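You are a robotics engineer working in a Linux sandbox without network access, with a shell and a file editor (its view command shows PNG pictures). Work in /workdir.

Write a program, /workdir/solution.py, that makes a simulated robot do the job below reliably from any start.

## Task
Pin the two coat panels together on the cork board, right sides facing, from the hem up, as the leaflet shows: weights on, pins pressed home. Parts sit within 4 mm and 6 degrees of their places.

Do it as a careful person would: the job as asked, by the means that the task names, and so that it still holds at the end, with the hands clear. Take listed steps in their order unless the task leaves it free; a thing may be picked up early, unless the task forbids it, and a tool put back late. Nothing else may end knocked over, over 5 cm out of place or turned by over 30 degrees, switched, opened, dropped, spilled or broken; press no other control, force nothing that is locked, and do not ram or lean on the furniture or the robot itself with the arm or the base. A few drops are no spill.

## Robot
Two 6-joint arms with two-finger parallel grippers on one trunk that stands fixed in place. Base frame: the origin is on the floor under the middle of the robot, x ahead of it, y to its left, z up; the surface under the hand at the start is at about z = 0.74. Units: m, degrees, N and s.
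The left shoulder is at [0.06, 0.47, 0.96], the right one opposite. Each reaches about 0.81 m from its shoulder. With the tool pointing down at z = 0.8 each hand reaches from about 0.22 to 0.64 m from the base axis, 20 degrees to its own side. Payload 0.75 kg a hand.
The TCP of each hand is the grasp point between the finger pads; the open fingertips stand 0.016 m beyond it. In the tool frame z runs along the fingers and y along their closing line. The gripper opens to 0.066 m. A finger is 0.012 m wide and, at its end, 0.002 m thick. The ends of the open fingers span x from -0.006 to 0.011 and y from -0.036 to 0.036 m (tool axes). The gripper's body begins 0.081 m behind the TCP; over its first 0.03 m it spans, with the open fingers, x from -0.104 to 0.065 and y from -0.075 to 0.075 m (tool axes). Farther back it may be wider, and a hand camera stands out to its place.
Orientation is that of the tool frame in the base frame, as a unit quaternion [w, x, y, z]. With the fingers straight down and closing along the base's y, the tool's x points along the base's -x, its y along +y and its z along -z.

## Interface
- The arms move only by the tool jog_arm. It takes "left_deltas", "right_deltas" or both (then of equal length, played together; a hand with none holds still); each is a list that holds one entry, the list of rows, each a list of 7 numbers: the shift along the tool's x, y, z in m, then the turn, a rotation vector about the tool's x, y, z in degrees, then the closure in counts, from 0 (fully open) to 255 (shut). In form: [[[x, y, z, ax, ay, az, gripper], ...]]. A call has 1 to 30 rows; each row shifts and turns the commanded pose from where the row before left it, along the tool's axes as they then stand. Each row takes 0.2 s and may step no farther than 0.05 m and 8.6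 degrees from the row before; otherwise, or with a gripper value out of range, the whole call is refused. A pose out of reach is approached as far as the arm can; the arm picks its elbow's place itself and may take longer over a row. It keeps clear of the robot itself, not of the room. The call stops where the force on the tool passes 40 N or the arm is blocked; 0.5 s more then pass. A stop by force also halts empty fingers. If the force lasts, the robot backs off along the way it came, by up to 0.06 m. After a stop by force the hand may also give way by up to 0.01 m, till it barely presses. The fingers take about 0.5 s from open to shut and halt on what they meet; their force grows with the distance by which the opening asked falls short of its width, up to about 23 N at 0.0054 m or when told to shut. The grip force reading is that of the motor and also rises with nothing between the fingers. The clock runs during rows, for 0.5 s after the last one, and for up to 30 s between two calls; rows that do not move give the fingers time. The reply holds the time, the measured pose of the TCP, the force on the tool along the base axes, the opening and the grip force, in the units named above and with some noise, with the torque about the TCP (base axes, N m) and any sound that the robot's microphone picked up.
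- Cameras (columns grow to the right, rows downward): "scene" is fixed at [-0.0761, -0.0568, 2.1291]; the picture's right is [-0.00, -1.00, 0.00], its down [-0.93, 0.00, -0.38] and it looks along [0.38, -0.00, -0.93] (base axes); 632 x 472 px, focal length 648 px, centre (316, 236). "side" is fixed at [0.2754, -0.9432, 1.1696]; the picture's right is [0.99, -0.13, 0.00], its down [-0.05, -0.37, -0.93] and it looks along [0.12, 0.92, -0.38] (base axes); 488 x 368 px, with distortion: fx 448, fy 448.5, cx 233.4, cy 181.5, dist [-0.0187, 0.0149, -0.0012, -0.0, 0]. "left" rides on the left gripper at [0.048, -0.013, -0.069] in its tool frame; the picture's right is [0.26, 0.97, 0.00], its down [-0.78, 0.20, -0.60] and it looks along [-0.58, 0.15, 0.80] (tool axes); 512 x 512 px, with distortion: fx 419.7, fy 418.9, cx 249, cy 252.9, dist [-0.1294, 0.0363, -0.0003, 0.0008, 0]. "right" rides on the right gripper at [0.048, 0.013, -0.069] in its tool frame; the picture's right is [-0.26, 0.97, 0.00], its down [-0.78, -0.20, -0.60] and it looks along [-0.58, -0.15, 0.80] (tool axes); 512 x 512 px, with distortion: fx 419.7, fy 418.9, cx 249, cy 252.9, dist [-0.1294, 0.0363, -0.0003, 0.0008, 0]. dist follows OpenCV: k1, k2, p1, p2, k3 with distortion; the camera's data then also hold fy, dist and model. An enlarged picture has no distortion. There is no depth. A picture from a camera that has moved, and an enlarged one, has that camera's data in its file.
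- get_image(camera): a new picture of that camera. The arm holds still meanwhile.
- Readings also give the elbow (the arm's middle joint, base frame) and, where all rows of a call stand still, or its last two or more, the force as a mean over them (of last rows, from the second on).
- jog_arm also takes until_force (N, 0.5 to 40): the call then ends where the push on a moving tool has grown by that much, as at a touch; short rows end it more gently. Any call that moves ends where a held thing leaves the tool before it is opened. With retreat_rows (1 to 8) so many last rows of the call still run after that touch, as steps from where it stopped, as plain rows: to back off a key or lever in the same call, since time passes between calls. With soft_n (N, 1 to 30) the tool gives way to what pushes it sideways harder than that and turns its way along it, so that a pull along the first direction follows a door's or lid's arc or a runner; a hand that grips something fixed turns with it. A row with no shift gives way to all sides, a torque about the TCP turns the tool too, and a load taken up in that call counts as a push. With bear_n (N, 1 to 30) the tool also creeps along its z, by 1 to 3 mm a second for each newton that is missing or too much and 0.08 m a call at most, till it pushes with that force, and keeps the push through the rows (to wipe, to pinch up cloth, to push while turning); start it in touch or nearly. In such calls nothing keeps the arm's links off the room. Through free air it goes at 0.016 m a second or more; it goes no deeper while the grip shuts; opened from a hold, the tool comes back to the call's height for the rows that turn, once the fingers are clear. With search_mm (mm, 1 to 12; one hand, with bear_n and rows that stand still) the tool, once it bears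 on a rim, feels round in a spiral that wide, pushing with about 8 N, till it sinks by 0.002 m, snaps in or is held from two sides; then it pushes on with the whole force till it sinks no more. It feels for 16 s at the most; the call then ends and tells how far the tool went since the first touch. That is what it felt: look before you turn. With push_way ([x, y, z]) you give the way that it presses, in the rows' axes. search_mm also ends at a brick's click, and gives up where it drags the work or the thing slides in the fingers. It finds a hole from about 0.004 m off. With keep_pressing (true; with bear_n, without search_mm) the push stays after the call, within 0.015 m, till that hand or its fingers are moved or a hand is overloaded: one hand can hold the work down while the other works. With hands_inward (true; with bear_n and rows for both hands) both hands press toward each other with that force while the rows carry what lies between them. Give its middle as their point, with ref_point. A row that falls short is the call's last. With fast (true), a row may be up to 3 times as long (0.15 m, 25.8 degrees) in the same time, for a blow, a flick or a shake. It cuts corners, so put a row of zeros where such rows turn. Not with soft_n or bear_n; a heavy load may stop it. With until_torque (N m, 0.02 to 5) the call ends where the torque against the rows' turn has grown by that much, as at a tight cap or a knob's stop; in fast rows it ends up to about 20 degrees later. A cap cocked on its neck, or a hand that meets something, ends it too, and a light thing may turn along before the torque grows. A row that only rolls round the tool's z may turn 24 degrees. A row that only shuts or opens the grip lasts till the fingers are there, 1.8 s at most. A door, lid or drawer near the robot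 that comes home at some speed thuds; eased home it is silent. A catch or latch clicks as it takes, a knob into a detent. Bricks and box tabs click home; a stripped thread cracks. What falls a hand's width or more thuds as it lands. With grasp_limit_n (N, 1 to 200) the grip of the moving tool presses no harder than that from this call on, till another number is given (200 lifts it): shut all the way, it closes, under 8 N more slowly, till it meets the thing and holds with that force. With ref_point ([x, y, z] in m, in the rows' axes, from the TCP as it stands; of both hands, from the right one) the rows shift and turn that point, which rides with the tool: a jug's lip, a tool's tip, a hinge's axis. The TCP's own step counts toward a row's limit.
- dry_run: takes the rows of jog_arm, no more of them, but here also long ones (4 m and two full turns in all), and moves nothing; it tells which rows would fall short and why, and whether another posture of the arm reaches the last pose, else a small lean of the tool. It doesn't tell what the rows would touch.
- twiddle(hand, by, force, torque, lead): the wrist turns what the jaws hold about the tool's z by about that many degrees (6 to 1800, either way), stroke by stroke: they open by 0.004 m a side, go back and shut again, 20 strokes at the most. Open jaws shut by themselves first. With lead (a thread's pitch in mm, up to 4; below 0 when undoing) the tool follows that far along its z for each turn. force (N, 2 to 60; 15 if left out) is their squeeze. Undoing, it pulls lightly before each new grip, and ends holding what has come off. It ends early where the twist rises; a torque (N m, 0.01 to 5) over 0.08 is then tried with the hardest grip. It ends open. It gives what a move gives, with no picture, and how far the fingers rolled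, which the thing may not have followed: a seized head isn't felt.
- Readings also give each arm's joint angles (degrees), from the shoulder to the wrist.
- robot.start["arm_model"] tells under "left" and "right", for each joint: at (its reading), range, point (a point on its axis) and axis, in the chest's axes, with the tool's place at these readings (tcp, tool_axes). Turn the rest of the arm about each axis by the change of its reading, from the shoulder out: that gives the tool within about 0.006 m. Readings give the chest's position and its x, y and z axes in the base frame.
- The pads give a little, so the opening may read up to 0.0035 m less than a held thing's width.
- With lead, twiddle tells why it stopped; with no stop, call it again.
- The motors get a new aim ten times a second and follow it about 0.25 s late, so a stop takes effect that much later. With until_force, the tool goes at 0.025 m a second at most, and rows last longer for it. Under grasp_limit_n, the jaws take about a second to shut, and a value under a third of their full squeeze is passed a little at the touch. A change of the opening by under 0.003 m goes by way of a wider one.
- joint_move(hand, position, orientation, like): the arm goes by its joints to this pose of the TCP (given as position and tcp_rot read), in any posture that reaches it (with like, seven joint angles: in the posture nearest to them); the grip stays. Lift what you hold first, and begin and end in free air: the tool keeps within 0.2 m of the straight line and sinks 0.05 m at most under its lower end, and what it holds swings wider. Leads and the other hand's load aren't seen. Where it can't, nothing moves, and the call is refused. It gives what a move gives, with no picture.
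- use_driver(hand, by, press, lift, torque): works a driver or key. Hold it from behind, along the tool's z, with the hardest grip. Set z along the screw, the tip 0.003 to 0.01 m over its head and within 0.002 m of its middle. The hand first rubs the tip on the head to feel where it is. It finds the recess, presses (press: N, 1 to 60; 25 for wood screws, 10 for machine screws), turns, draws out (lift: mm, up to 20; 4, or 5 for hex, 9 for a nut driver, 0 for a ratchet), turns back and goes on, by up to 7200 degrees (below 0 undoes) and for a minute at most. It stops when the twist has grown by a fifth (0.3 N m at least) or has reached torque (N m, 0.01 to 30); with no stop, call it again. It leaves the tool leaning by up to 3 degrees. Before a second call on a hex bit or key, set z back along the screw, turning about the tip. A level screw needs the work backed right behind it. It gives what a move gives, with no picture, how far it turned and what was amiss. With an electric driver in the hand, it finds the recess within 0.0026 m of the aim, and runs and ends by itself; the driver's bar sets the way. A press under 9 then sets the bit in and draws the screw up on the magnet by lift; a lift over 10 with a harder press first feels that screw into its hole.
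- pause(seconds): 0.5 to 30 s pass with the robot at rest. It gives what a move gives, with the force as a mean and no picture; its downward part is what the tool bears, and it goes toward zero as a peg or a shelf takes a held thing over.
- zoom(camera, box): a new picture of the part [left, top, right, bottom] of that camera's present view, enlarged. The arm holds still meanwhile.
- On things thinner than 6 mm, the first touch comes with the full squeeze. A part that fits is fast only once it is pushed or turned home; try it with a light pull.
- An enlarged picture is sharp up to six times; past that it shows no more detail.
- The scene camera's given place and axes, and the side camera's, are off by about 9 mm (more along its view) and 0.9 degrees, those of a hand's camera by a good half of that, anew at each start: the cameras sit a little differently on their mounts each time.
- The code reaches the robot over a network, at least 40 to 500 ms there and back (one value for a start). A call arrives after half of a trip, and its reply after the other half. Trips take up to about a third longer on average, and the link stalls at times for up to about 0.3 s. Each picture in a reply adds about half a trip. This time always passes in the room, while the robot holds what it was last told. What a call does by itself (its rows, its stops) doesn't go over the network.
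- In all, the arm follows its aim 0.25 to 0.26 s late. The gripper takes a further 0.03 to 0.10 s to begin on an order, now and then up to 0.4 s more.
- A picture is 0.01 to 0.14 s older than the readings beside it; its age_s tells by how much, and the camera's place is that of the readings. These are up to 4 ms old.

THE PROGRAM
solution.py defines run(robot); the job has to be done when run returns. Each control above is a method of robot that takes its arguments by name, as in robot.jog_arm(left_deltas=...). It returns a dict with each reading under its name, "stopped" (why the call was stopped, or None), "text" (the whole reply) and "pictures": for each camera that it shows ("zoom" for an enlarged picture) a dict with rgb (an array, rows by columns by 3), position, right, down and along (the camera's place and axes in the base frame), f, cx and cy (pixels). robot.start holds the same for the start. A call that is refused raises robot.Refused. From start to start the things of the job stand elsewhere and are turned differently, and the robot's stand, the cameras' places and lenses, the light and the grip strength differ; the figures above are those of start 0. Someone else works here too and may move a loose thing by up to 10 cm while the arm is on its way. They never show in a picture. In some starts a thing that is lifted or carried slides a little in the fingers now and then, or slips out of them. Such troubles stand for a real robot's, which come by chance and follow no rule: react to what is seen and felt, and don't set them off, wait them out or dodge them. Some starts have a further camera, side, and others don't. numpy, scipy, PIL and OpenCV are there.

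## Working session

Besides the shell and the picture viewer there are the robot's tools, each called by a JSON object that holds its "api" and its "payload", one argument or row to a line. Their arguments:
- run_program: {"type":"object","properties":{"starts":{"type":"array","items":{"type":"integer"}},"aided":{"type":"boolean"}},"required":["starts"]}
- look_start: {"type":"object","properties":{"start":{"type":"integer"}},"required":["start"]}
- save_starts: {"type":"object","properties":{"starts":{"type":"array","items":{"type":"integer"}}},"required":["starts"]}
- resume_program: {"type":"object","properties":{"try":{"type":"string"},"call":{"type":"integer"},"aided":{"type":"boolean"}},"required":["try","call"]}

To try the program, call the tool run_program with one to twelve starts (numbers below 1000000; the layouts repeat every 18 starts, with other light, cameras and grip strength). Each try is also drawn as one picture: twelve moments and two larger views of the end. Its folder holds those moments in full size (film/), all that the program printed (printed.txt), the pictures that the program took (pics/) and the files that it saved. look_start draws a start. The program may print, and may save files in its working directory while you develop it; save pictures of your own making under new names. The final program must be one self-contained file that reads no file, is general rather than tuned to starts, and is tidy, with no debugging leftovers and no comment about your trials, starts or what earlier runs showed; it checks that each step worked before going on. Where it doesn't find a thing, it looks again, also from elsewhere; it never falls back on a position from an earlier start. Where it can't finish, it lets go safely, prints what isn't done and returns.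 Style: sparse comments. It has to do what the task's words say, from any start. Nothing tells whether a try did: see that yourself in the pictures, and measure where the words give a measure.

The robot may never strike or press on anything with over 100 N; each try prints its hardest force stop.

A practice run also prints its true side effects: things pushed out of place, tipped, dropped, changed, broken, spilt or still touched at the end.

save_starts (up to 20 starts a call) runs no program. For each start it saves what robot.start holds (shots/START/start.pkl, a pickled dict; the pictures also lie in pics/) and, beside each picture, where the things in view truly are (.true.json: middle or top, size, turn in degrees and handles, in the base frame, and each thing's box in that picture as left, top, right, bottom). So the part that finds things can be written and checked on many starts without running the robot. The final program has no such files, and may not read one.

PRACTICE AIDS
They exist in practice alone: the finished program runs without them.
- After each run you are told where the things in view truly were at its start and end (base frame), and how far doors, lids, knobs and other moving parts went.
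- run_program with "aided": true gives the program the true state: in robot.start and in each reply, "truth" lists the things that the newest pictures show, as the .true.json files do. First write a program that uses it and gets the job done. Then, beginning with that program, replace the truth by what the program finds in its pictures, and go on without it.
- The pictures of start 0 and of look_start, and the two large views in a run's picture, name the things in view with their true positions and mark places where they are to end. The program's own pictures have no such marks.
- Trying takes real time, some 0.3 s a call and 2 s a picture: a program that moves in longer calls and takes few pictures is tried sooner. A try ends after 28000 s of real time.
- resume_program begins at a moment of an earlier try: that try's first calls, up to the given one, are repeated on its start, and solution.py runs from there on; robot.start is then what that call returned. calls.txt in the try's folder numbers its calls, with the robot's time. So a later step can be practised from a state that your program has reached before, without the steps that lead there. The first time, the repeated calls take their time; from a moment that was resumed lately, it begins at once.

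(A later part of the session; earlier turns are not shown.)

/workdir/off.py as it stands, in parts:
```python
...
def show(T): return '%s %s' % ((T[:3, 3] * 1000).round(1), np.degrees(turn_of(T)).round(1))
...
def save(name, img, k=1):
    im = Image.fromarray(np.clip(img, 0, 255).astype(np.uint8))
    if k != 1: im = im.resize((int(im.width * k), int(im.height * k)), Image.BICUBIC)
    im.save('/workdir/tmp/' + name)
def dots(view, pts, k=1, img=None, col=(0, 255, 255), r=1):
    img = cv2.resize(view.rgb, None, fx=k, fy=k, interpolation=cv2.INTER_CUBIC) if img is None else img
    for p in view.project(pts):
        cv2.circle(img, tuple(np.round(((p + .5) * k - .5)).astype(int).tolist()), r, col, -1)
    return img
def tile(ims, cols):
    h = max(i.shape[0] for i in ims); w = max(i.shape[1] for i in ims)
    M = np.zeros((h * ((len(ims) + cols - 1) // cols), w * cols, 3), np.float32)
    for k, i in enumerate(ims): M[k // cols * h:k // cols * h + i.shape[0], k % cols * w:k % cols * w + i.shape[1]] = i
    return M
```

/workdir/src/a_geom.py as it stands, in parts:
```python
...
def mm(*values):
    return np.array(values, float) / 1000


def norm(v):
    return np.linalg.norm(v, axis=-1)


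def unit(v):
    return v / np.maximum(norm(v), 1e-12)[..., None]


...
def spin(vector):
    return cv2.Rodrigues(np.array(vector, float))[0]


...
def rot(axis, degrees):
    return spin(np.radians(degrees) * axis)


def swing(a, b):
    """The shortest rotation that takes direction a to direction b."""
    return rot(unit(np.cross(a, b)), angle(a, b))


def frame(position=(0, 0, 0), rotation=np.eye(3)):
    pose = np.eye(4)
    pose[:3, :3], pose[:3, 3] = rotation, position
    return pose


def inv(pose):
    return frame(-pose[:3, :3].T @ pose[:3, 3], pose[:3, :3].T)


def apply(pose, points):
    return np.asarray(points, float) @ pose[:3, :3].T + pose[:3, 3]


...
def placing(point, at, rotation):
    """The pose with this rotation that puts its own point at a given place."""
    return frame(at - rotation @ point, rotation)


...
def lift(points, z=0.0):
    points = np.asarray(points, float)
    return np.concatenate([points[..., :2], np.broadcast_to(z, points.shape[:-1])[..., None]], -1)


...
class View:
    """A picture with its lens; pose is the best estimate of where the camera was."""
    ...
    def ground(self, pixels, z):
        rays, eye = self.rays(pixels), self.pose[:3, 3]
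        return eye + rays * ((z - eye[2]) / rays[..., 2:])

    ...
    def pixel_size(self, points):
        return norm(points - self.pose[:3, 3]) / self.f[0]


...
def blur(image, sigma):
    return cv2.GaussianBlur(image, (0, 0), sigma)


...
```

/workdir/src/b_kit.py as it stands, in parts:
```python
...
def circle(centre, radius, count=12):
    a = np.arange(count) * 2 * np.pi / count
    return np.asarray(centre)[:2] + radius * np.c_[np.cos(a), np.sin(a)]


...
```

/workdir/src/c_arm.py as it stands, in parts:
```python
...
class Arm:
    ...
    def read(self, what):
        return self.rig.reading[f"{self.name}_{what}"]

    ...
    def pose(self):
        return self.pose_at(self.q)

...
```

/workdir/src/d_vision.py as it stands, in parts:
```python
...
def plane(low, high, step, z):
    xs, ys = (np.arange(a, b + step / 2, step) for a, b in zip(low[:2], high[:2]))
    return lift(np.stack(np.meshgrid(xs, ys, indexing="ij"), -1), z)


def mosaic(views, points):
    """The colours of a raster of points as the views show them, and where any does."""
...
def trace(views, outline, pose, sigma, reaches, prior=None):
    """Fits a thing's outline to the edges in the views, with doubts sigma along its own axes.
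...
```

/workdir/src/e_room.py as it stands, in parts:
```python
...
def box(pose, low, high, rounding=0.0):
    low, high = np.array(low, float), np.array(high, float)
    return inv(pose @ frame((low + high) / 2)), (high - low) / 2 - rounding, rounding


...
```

```bash
cd /workdir && ./L
```

```text
[10 11/3] mat 367 376 [ -1.6 -13.2 4.8] [-0.5 0.1 0. ]
[10 11/3] board 0.989 [ 0. -0.1 16. ] [ 0. -0. -0.]
[10 12/4] wide panel 0.839 [ 0.4 215. 15. ] [ 0. -0. -0.1]
[10 13/5] narrow panel 0.826 [ 0.1 -216.6 15. ] [180. -0. 0.]
[47 86/21] cheapest carry the wide panel 4.082
[47 86/21] carry left 0.059 [33.7 -8.6 12.8] [ 0.8 138. -0.3]
[47 86/21] cheapest get there with the left hand 0.64
[50 92/21] glance 1.0 [-0.8 -0.1 0.5] [0.1 0. 0.1]
[51 93/21] left q [ -47. 37.4 104.7 78.6 29.7 -113.6] tip [ 42. 205.2 14.1] ('miss', [0.5, -1.0, 0.2], [-0.1, 0.1, 0.1]) F [1.6, -0.8, -1.7] open 0.066 0.2
[54 99/21] glance 0.993 [-0.6 -1.3 -0.6] [-0. 0. -0.7]
[54 99/21] cheapest lay the wide panel down 1.96
[54 99/21] cheapest get there with the left hand 1.01
[57 105/21] glance 0.985 [0.7 0.1 0.4] [ 0.1 -0.1 -0. ]
[58 108/21] left q [-60.5 65.9 42.8 44.3 56.7 -79.5] tip [47.6 2.5 20.8] ('miss', [1.0, -0.6, 1.3], [0.2, -0.3, -0.2]) F [0.5, -2.1, -1.7] open 0.059 21.8
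[59 110/21] left q [-60.8 66.4 41.6 43.7 57.5 -79.4] tip [44.4 -0.7 20.7] ('miss', [1.4, -0.2, 1.2], [-0.0, -0.0, 0.1]) F [-1.3, 4.1, -0.6] open 0.059 21.7
[60 112/21] left q [-61. 66. 42.7 44.5 56.8 -80. ] tip [43.9 -0.8 20.7] ('miss', [0.8, -0.4, 1.1], [-0.0, -0.4, -0.2]) F [0.1, -0.4, 0.2] open 0.059 21.8
[61 115/21] left q [-61. 66.5 41.5 43.7 57.5 -79.5] tip [43.4 -2. 20.8] ('miss', [0.4, -1.6, 1.3], [-0.1, -0.0, 0.1]) F [5.5, -9.9, -1.2] open 0.059 21.1
[62 117/21] left q [-61. 65.8 42.8 44.2 57.1 -80.1] tip [43. 0.3 21.1] ('miss', [-0.0, 0.8, 1.6], [0.0, -0.1, 0.2]) F [-6.3, 9.0, -0.1] open 0.059 22.1
[62 117/21] let go at [-0.1 0.7 4.7] [ 0. -0.1 0.2]
[69 128/22] board 0.996 [ 0.1 -0.1 16. ] [ 0. -0. -0.]
[69 128/22] wide panel 1.0 [ 0.4 8.4 -0. ] [0. 0. 0.1]
[69 128/22] off 8.7
[69 128/22] cheapest push the wide panel 0.621
[69 128/22] push left [-11.2 44.02 18.12] [-12.36 30.36 18.12] 25.0
[70 130/22] cheapest get there with the left hand 0.069
[72 136/22] left q [-56.4 47.9 72.6 22.2 40.7 -48.5] tip [-9.9 43.2 19.3] ('miss', [1.3, -0.8, 1.2], [-0.2, -0.4, 0.1]) F [-0.9, 0.6, 0.9] open 0.0 17.9
[73 142/22] left q [-57.1 50.1 68.1 21.2 43.1 -47.8] tip [-9.9 30. 19.1] ('miss', [2.5, -0.4, 1.0], [-0.2, -0.1, 0.1]) F [1.1, -3.3, 0.5] open 0.0 17.7
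[79 153/22] board 0.996 [ 0.1 -0.1 16. ] [ 0. -0. -0.]
[79 154/22] wide panel 0.687 [-0.1 -0.4 -0. ] [0. 0. 0.]
[79 154/22] off 0.486
[79 157/25] cheapest turn the narrow panel over 3.05
[79 157/25] turn right [ 3.5 -22.2 -8.3] [ -0. -0. -175.1] [-50.6 -27.9 9.6] [-169.1 -9.3 -54.9] [-70.9 36.1 211. ] [-89.4 11.8 -11.8]
[80 159/25] cheapest get there with the right hand 0.042
[83 164/25] glance 1.0 [-0.3 -0.2 -0.6] [-0.2 -0.2 0.1]
[84 165/26] right q [32.7 35.6 95.4 -2.9 48.7 36. ] tip [ 1.2 -193.6 8.1] ('miss', [1.3, 0.3, 0.5], [0.2, -0.1, 0.1]) F [4.5, 2.4, -0.2] open 0.048 0.1
[87 171/26] glance 0.967 [-0.1 0.4 -0.2] [-0.3 0. -0. ]
[88 172/26] cheapest get there with the right hand 0.195
[90 174/26] REFUSED joint_move it found no way there; nothing moved
[93 180/26] cheapest get there with the left hand 0.398
[95 184/26] glance 0.833 [-0.3 0.9 -0.4] [ 0.4 -0. -0.1]
[97 187/26] glance 0.938 [ 1. -0.8 -1.2] [-2. -0.5 0. ]
[98 189/26] left q [-54.4 16.2 125.2 18.6 -49.9 74. ] tip [-109.2 43.3 237.4] ('miss', [-0.3, 0.1, -0.9], [0.1, -0.1, -0.1]) F [0.5, -1.3, -2.9] open 0.058 0.0
[103 197/26] glance 0.907 [ 0.4 0.1 -1. ] [-2.3 -0.4 -0.4]
[103 197/26] cheapest lay the narrow panel down 2.433
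[103 197/26] cheapest get there with the left hand 0.656
[104 198/26] REFUSED joint_move it found no way there; nothing moved
[107 207/26] glance 0.802 [-1. -1. -0.9] [-1.1 0. -0.1]
[108 211/26] left q [-67.8 65.3 41.4 37.8 70.7 95.6] tip [-33.8 -5.7 23.6] ('miss', [0.2, 0.9, 1.3], [-0.0, -0.1, 0.4]) F [-1.0, 1.8, 0.0] open 0.042 23.0
[109 217/26] left q [-68.3 66.1 40. 38.1 71.5 95.7] tip [-36.2 -8.7 23.5] ('miss', [1.4, 1.4, 1.2], [0.2, -0.5, 0.3]) F [4.3, -12.3, 2.3] open 0.042 22.9
[110 223/26] left q [-68.3 66. 40.1 38. 71.3 95.8] tip [-36.1 -8.9 23.4] ('miss', [1.5, 1.2, 1.1], [0.1, -0.4, 0.1]) F [2.4, -8.8, 3.2] open 0.042 22.6
[111 229/26] left q [-68.2 66.3 39.5 37.5 71.2 96. ] tip [-36.3 -11.4 23.4] ('miss', [1.3, -1.3, 1.1], [-0.4, -0.1, 0.0]) F [6.7, -15.3, 1.1] open 0.042 22.5
[112 236/26] left q [-68.2 65.8 40.2 37.4 71.1 96.2] tip [-37.4 -10.3 23.7] ('miss', [0.2, -0.2, 1.4], [-0.2, 0.1, -0.1]) F [1.7, -4.0, 0.4] open 0.042 22.4
[112 236/26] let go at [ 0.2 -0.2 5.6] [-0.2 0.1 -0.1]
[119 245/27] board 0.99 [ 0. -0.2 16. ] [ 0. -0. 0.]
[119 245/27] narrow panel 0.871 [ 0.3 16.4 -0. ] [-0. 0. 0.1]
[119 245/27] off 16.697
[119 245/27] cheapest push the narrow panel 1.002
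[119 245/27] push right [-6.74 22.84 18. ] [-5.87 1.18 18. ] 0.0
[120 246/27] cheapest get there with the right hand 0.305
[124 253/27] right q [ 51.8 64.1 36.7 -2.9 79.1 -29.4] tip [-6.5 22.9 17.8] ('miss', [0.3, 0.1, -0.2], [-0.2, 0.0, 0.1]) F [-6.1, -8.1, -0.6] open 0.0 17.9
[125 267/27] right q [ 50.6 57.8 49.4 -2.8 72.3 -30.5] tip [-7.6 2.7 17.8] ('miss', [-1.7, 1.5, -0.2], [0.2, -0.2, -0.1]) F [3.0, 4.0, 0.6] open 0.0 17.7
[126 277/27] right q [ 50.3 57.8 49.2 -2.8 72.5 -30.8] tip [-5.9 1.3 18.4] ('miss', [-0.0, 0.2, 0.4], [0.2, -0.1, -0.1]) F [-3.0, -4.5, 0.2] open 0.0 18.1
[132 289/27] board 0.995 [ 0.1 -0.3 16. ] [ 0. -0. -0.]
[132 289/28] narrow panel 0.917 [ 2. -0.2 -0. ] [-0. 0. -0.1]
[132 289/28] off 1.984
[132 290/28] cheapest push the narrow panel 4.041
[132 290/28] push right [158.34 -1.5 21.22] [151.54 1.89 21.22] 40.0
[132 290/28] cheapest get there with the right hand 0.02
[136 299/28] right q [39.5 57.1 60.3 -2.3 22.1 -1.5] tip [158.7 -0.4 20.2] ('miss', [0.4, 1.1, -1.0], [0.3, -0.1, 0.0]) F [-1.8, -0.5, -0.6] open 0.0 18.6
[137 307/28] right q [39.9 56.3 62.1 -3.9 20.9 0.4] tip [154.5 -0.4 20.3] ('miss', [3.0, -2.3, -0.9], [0.3, -0.4, -0.2]) F [4.4, 2.7, -0.6] open 0.0 18.3
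[138 316/28] right q [40. 56.3 62. -4.5 21. 1.3] tip [154.2 0. 20.5] ('miss', [2.6, -1.9, -0.8], [0.3, -0.4, -0.5]) F [5.8, 4.1, -0.1] open 0.0 18.6
[139 326/28] right q [40. 56.3 62.1 -4.2 20.8 0.7] tip [154.1 0.5 20.5] ('miss', [2.5, -1.4, -0.7], [0.3, -0.5, -0.2]) F [4.7, 2.9, -0.3] open 0.0 17.8
[140 334/28] right q [40.1 56.3 62.2 -4.4 20.6 0.9] tip [153.9 0.7 20.4] ('miss', [2.4, -1.2, -0.8], [0.3, -0.6, -0.2]) F [4.0, 0.8, -0.7] open 0.0 18.0
[146 349/28] board 0.995 [ 0. -0.2 16. ] [ 0. -0. -0.]
[146 349/28] narrow panel 0.957 [-0.3 -0. -0. ] [-0. 0. -0.]
[146 349/28] off 0.301
```

```bash
cd /workdir && cat > src/d_wlathe.py <<'EOF'


class Turned:
    """A thing that is round about its z axis; the profile runs from its foot to its top, as (radius, z)."""

    profile = None

    def __init__(self, name, pose=None):
        self.name, self.pose = name, pose

    def inside(self, points):
        radius = np.interp(points[..., 2], *self.profile.T[::-1], left=-1, right=-1)
        return norm(points[..., :2]) < radius

    def surface(self, count=12):
        return np.concatenate([lift(circle((0, 0), r, count), z) for r, z in self.profile])

    def contour(self, eye):
        """The silhouette as seen from a point: places, outward normals and tangents."""
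        steps = np.diff(self.profile, axis=0)
        faces, parts = unit(steps)[:, ::-1] * (1, -1), []
        for (r, z), below, above in zip(self.profile[1:], faces, faces[1:]):
            out = lift(circle((0, 0), 1, 8 + int(r / 0.0002)))
            points = r * out + z * Z
            a, b = (n[0] * out + n[1] * Z for n in (below, above))
            front, back = (((eye - points) * n).sum(1, keepdims=True) for n in (a, b))
            parts.append(np.stack([points, unit(a * abs(back) + b * abs(front)), np.cross(Z, out)], 1)[(front * back < 0)[:, 0]])
        for start, step, face in zip(self.profile, steps, faces):
            count = int(norm(step) / 0.0008)
            for r, z in start + np.outer(np.arange(count) + 0.5, step) / max(count, 1):
                cosine = (r - face[1] / max(face[0], 1e-6) * (eye[2] - z)) / max(norm(eye[:2]), 1e-6)
                for side in (-1, 1) if abs(cosine) < 1 else ():
                    out = spin(Z * (np.arctan2(eye[1], eye[0]) + side * np.arccos(cosine)))[:, 0]
                    parts.append([[r * out + z * Z, face[0] * out + face[1] * Z, unit(step[0] * out + step[1] * Z)]])
        points, normals, tangents = np.concatenate(parts).transpose(1, 0, 2)
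        beside = points + 0.0004 * normals
        rays = beside[:, None] + unit(eye - beside)[:, None] * np.arange(-0.04, 0.04, 0.0007)[:, None]
        free = ~self.inside(rays).any(1)
        return points[free], normals[free], tangents[free]

    def outline(self, eye, reach, pose):
        points, normals, tangents = self.contour(eye)
        stout = norm(points[:, :2]) > 0.002
        return points[stout], normals[stout], 0.0003 * tangents[stout], np.full(stout.sum(), 0.00015)

    def boxes(self):
        stout = self.profile[self.profile[:, 0] > 0.002]
        r, (low, high) = stout[:, 0].max(), stout[[0, -1], 1]
        return [box(self.pose @ frame(rotation=rot(Z, yaw)), (-r, -0.42 * r, low), (r, 0.42 * r, high)) for yaw in (0, 45, 90, 135)]


class Pin(Turned):
    profile = mm((0, -10), (0.65, -8), (0.65, -0.001), (5.5, 0), (5.5, 2), (4.5, 3), (4.5, 15), (5.5, 16), (5.5, 17.3), (4.8, 18), (0, 18.001))


class Weight(Turned):
    profile = mm((0, -0.001), (16, 0), (16, 14), (6, 14.001), (6, 25), (8, 26), (8, 30), (5.5, 33), (0, 33.001))
EOF
cat > tmp/t2.py <<'EOF'
exec(open('/workdir/off.py').read())
data = pickle.load(open('runs/018_start0/close.pkl', 'rb'))
groups = {}
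for P, d in data:
    v = View.__new__(View); v.__dict__.update(d); groups.setdefault(tuple((P * 1000).round().astype(int).tolist()), []).append(v)
for k, g in groups.items(): print(k, len(g), [round(v.pixel_size(np.array(k) / 1000) * 1000, 3) for v in g], g[0].size)
save('m.png', tile([v.rgb for g in groups.values() for v in g], 5), .6)
EOF
python3 tmp/t2.py
```

```text
(144, -340, 6) 2 [np.float64(0.074), np.float64(0.06)] [512 512]
(-143, -368, 6) 2 [np.float64(0.073), np.float64(0.064)] [512 512]
(-110, -313, 24) 2 [np.float64(0.073), np.float64(0.069)] [512 512]
(56, 388, 16) 3 [np.float64(0.109), np.float64(0.106), np.float64(0.093)] [512 512]
(-48, 451, 14) 3 [np.float64(0.108), np.float64(0.107), np.float64(0.097)] [512 512]
```

View /workdir/tmp/m.png

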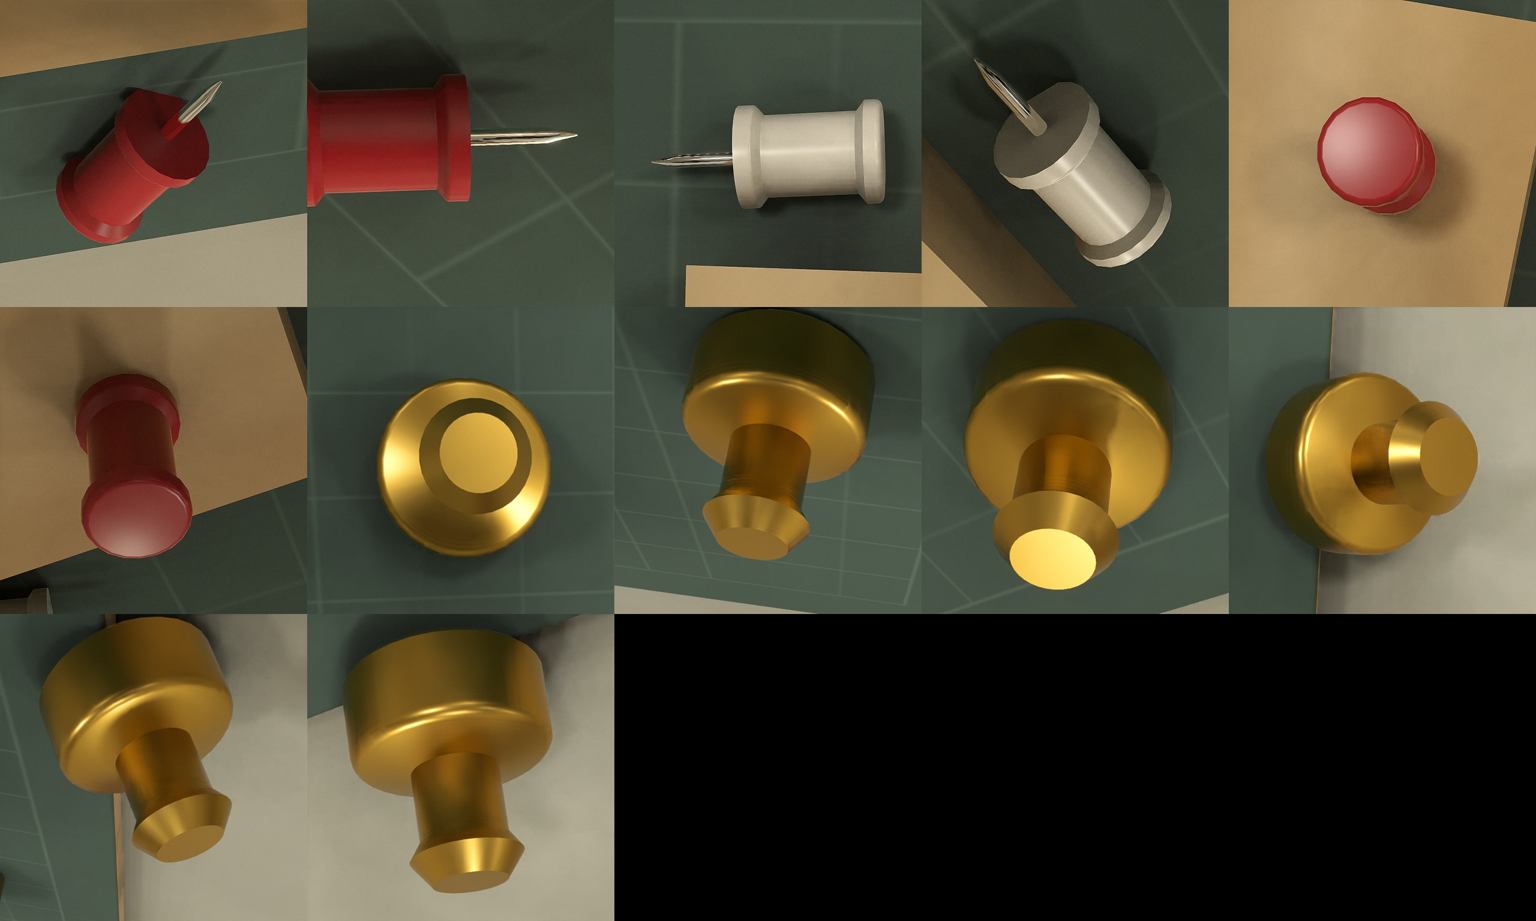

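```bash
cd /workdir && cat > tmp/t2.py <<'EOF'
exec(open('/workdir/off.py').read())
data = pickle.load(open('runs/018_start0/close.pkl', 'rb'))
groups = {}
for P, d in data:
    v = View.__new__(View); v.__dict__.update(d); v.soft = blur(v.rgb, 1.5); groups.setdefault(tuple((P * 1000).round().astype(int).tolist()), []).append(v)
G = list(groups.values())
def from_px(v, a, b, z):  # tip px, flange px
    A, B = v.ground(np.array([a, b]) / .6, z); return frame(B, swing(Z, B - A))
things = [Pin('r', from_px(G[0][1], (577 - 307, 135), (468 - 307, 139), .0055)), Pin('w', from_px(G[1][0], (651 - 614, 162), (734 - 614, 158), .0055)),
          Pin('s', frame(mm(-110, -313, 15))), Weight('a', frame(mm(56, 388, 0))), Weight('b', placing(mm(0, 0, 16.5), mm(-48, 451, 13), rot(X, -30)))]
ims = []
for t, g in zip(things, G):
    t.pose, share, d = trace(g, t.outline, t.pose, [.003] * 3 + [.1, .1, 1e-5], mm(2, 1, .5, .4))
    print(t.name, share, show(t.pose), t.pose[:3, 2], d * 1000)
    for v in g:
        ims.append(dots(v, apply(t.pose, t.contour(apply(inv(t.pose), v.pose[:3, 3]))[0]), r=2))
save('m.png', tile(ims, 4), .85)
pickle.dump([t.pose for t in things], open('tmp/lathe.pkl', 'wb'))
EOF
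python3 tmp/t2.py
```

```text
r 0.7651515151515151 [ 141.4 -337.9    5.9] [53.5 73.6 -0.8] [ 0.8  -0.6  -0.02] [0.13 0.04 0.04 4.07 9.46 0.01]
w 0.6623376623376623 [-143.2 -371.3    6.2] [-99.6  -3.9  -2.8] [-0.01  0.99 -0.17] [0.04 0.1  0.03 7.17 3.39 0.01]
s 0.8538461538461538 [-109.7 -313.2   16. ] [-5.   0.1  0. ] [0.   0.09 1.  ] [0.04 0.07 0.06 4.68 3.49 0.01]
a 0.47 [ 56.1 388.5  -0.7] [1.  5.9 0. ] [ 0.1  -0.02  0.99] [0.04 0.03 0.03 2.1  3.01 0.01]
b 0.5870020964360587 [-48.1 443.2  -1. ] [-31.9   0.9  -0.2] [0.02 0.53 0.85] [0.02 0.03 0.03 2.13 1.77 0.01]
```

View /workdir/tmp/m.png

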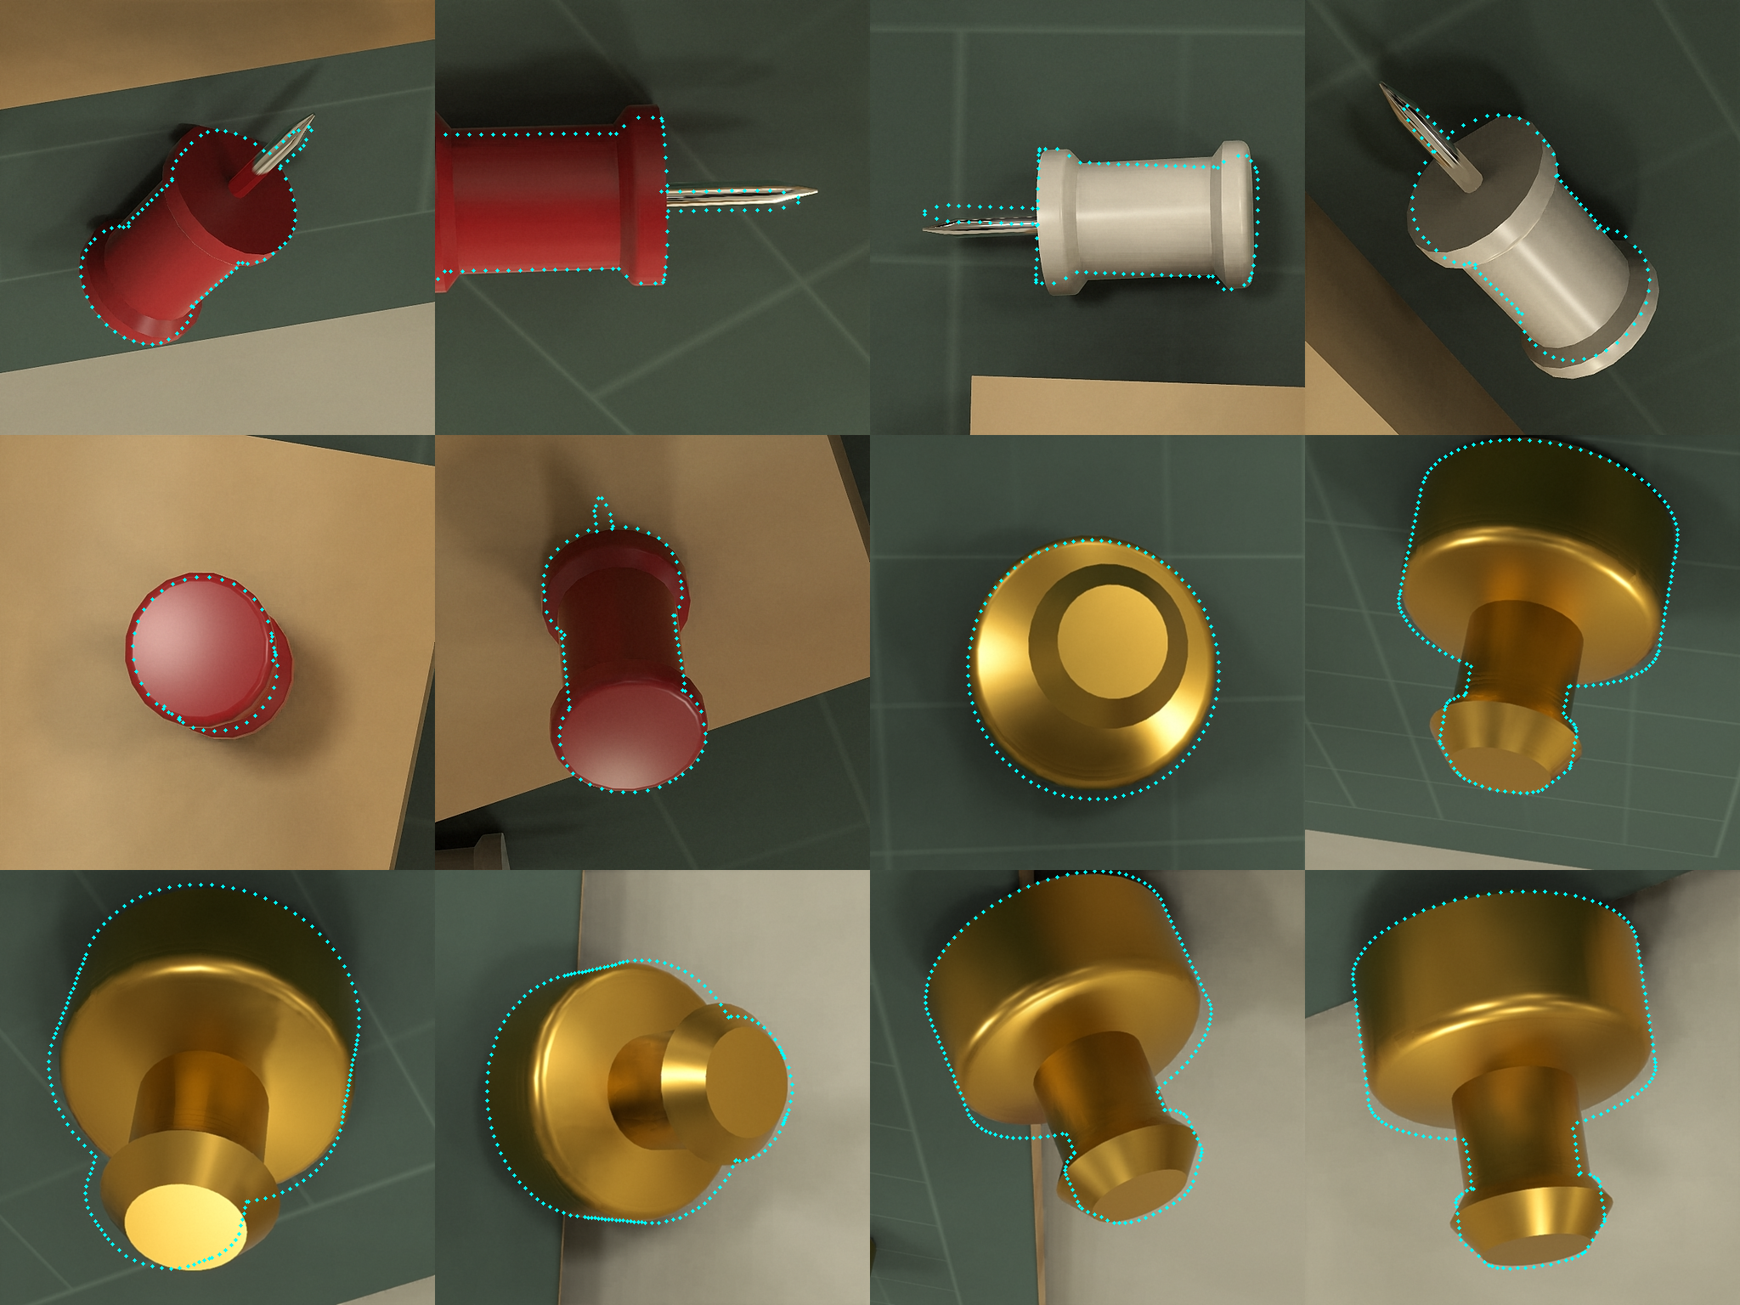

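```bash
cd /workdir && cat > tmp/t3.py <<'EOF'
exec(open('/workdir/off.py').read())
ims = []
for s in (18, 22, 26, 19):
    views, mat, b = pickle.load(open('tmp/sv_%d.pkl' % s, 'rb'))
    print(s, views[0].pose[:3, 3], [round(v.pixel_size(np.zeros(3)) * 1000, 2) for v in views])
    ims.append(mosaic(views, plane((-.23, -.5), (.26, -.24), .0006, .0055))[0].transpose(1, 0, 2)[::-1])
save('m.png', tile(ims, 2))
EOF
python3 tmp/t3.py
```

```text
18 [ 0.19 -0.15  1.45] [np.float64(0.46), np.float64(0.44), np.float64(0.44), np.float64(0.49), np.float64(0.49), np.float64(0.49), np.float64(0.48), np.float64(0.48), np.float64(0.48), np.float64(0.41), np.float64(0.42), np.float64(0.46)]
22 [-0.26  0.23  1.04] [np.float64(0.45), np.float64(0.4), np.float64(0.45), np.float64(0.45), np.float64(0.45), np.float64(0.47), np.float64(0.47), np.float64(0.47), np.float64(0.45), np.float64(0.45), np.float64(0.45), np.float64(0.45), np.float64(0.45)]
26 [-0.28 -0.27  1.05] [np.float64(0.46), np.float64(0.6), np.float64(0.46), np.float64(0.52), np.float64(0.6), np.float64(0.6), np.float64(0.48), np.float64(0.55), np.float64(0.6), np.float64(0.51)]
19 [-0.44 -0.23  1.38] [np.float64(0.56), np.float64(0.57), np.float64(0.47), np.float64(0.47), np.float64(0.47), np.float64(0.48), np.float64(0.48), np.float64(0.48), np.float64(0.46), np.float64(0.43), np.float64(0.44)]
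```

View /workdir/tmp/m.png

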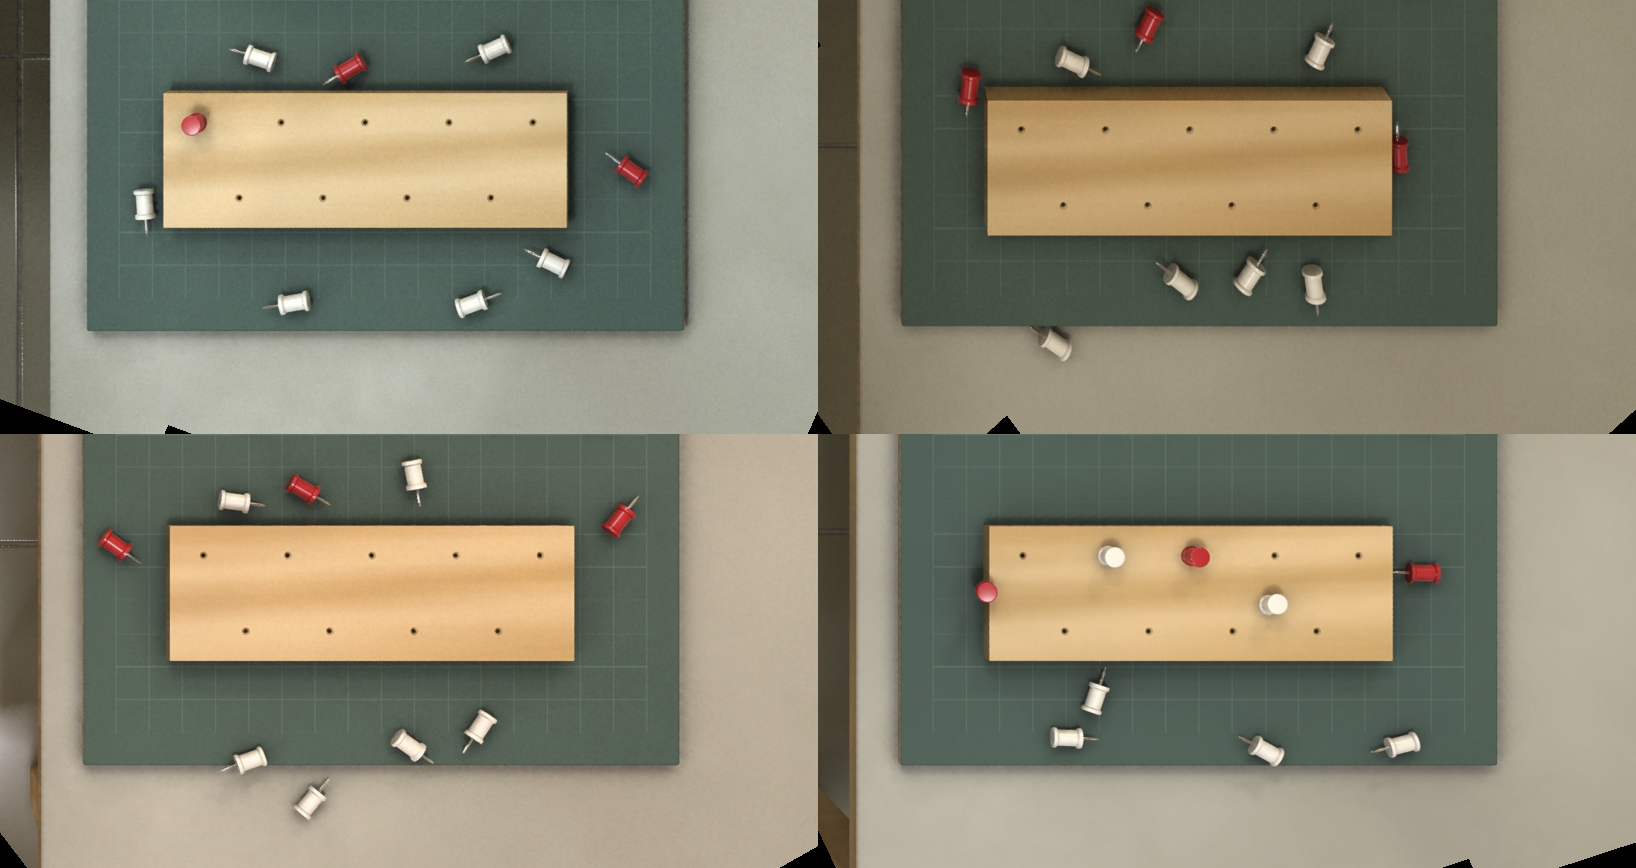

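```bash
cd /workdir && cat > tmp/t3.py <<'EOF'
exec(open('/workdir/off.py').read())
def truth(s):
    T = json.load(open('shots/%d/pics/000_scene.true.json' % (s % 18)))['things']
    c = [t for t in T if t['name'] == 'seam kit board'][0]['centre']
    return [(t['name'], np.array(t['centre']) - (c[0], c[1], .749), t['yaw'], t['tilt']) for t in T]
if __name__ == '__main__':
  ims = []
  for s in (1, *range(18, 27)):
    views, mat, b = pickle.load(open('tmp/sv_%d.pkl' % s, 'rb'))
    for n, P, yaw, tilt in truth(s):
        if 'weight' in n: ims.append(mosaic(views, plane(P - .04, P + .04, .0003, P[2]))[0])
  save('m.png', tile(ims, 6))
  for s in range(18):
    print(s, [((P * 1000).round().astype(int).tolist(), yaw, tilt) for n, P, yaw, tilt in truth(s) if ('pin' == n[-3:] and (abs(tilt - 90) > 2 or abs(P[2] - .005) > .002)) or ('weight' in n and (tilt > 1 or P[2] < .014))], sum(n == 'push pin' for n, *_ in truth(s)))
EOF
python3 tmp/t3.py
```

```text
0 [([-48, 451, 13], 128.0, 30), ([-110, -313, 19], -90.0, 0)] 9
1 [([-133, -333, 19], 72.0, 10), ([-60, -313, 19], -90.0, 0), ([-10, -313, 19], -90.0, 0), ([36, -342, 20], 73.0, 6)] 9
2 [] 9
3 [([-85, -358, 19], -90.0, 0), ([-14, -371, 19], -107.0, 4), ([15, -358, 19], -90.0, 0), ([40, -313, 19], -90.0, 0)] 9
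4 [([-91, -449, -4], 56.0, 90)] 9
5 [([83, 454, 12], -56.0, 22), ([-10, -313, 19], -90.0, 0), ([94, -298, 20], 117.0, 0)] 9
6 [([-60, -313, 19], -90.0, 0), ([-10, -313, 19], -90.0, 0), ([15, -358, 19], -90.0, 0), ([40, -313, 19], -90.0, 0)] 9
7 [([-10, -312, 19], -90.0, 0), ([40, -312, 19], -90.0, 0)] 9
8 [([-39, -459, -4], 141.0, 90)] 9
9 [([-186, -350, -4], 171.0, 90), ([15, -358, 19], -90.0, 0), ([40, -313, 19], -90.0, 0)] 9
10 [([-56, -292, 14], 180.0, 90), ([-10, -313, 19], -90.0, 0), ([2, -455, 5], -1.0, 180), ([40, -313, 19], -90.0, 0)] 9
11 [([55, 455, 12], 50.0, 21), ([-35, -358, 19], -90.0, 0)] 9
12 [([-71, 451, 13], -138.0, 29), ([39, 458, 11], 115.0, 18), ([-14, -340, 20], -116.0, 0), ([15, -358, 19], -90.0, 0)] 9
13 [([-60, -313, 19], -90.0, 0), ([40, -313, 19], -90.0, 0)] 9
14 [([-60, -313, 19], -90.0, 0), ([37, -294, 19], -79.0, 3)] 9
15 [([-85, -358, 19], -90.0, 0), ([-60, -313, 19], -90.0, 0), ([15, -358, 19], -90.0, 0), ([240, -270, -3], -1.0, 90)] 9
16 [([-60, -313, 19], -90.0, 0), ([-10, -313, 19], -90.0, 0), ([19, -308, 20], 116.0, 0), ([53, -461, -4], -125.0, 90)] 9
17 [([-59, 452, 12], -91.0, 27), ([-14, -333, 19], 17.0, 6), ([40, -313, 19], -90.0, 0)] 9
```

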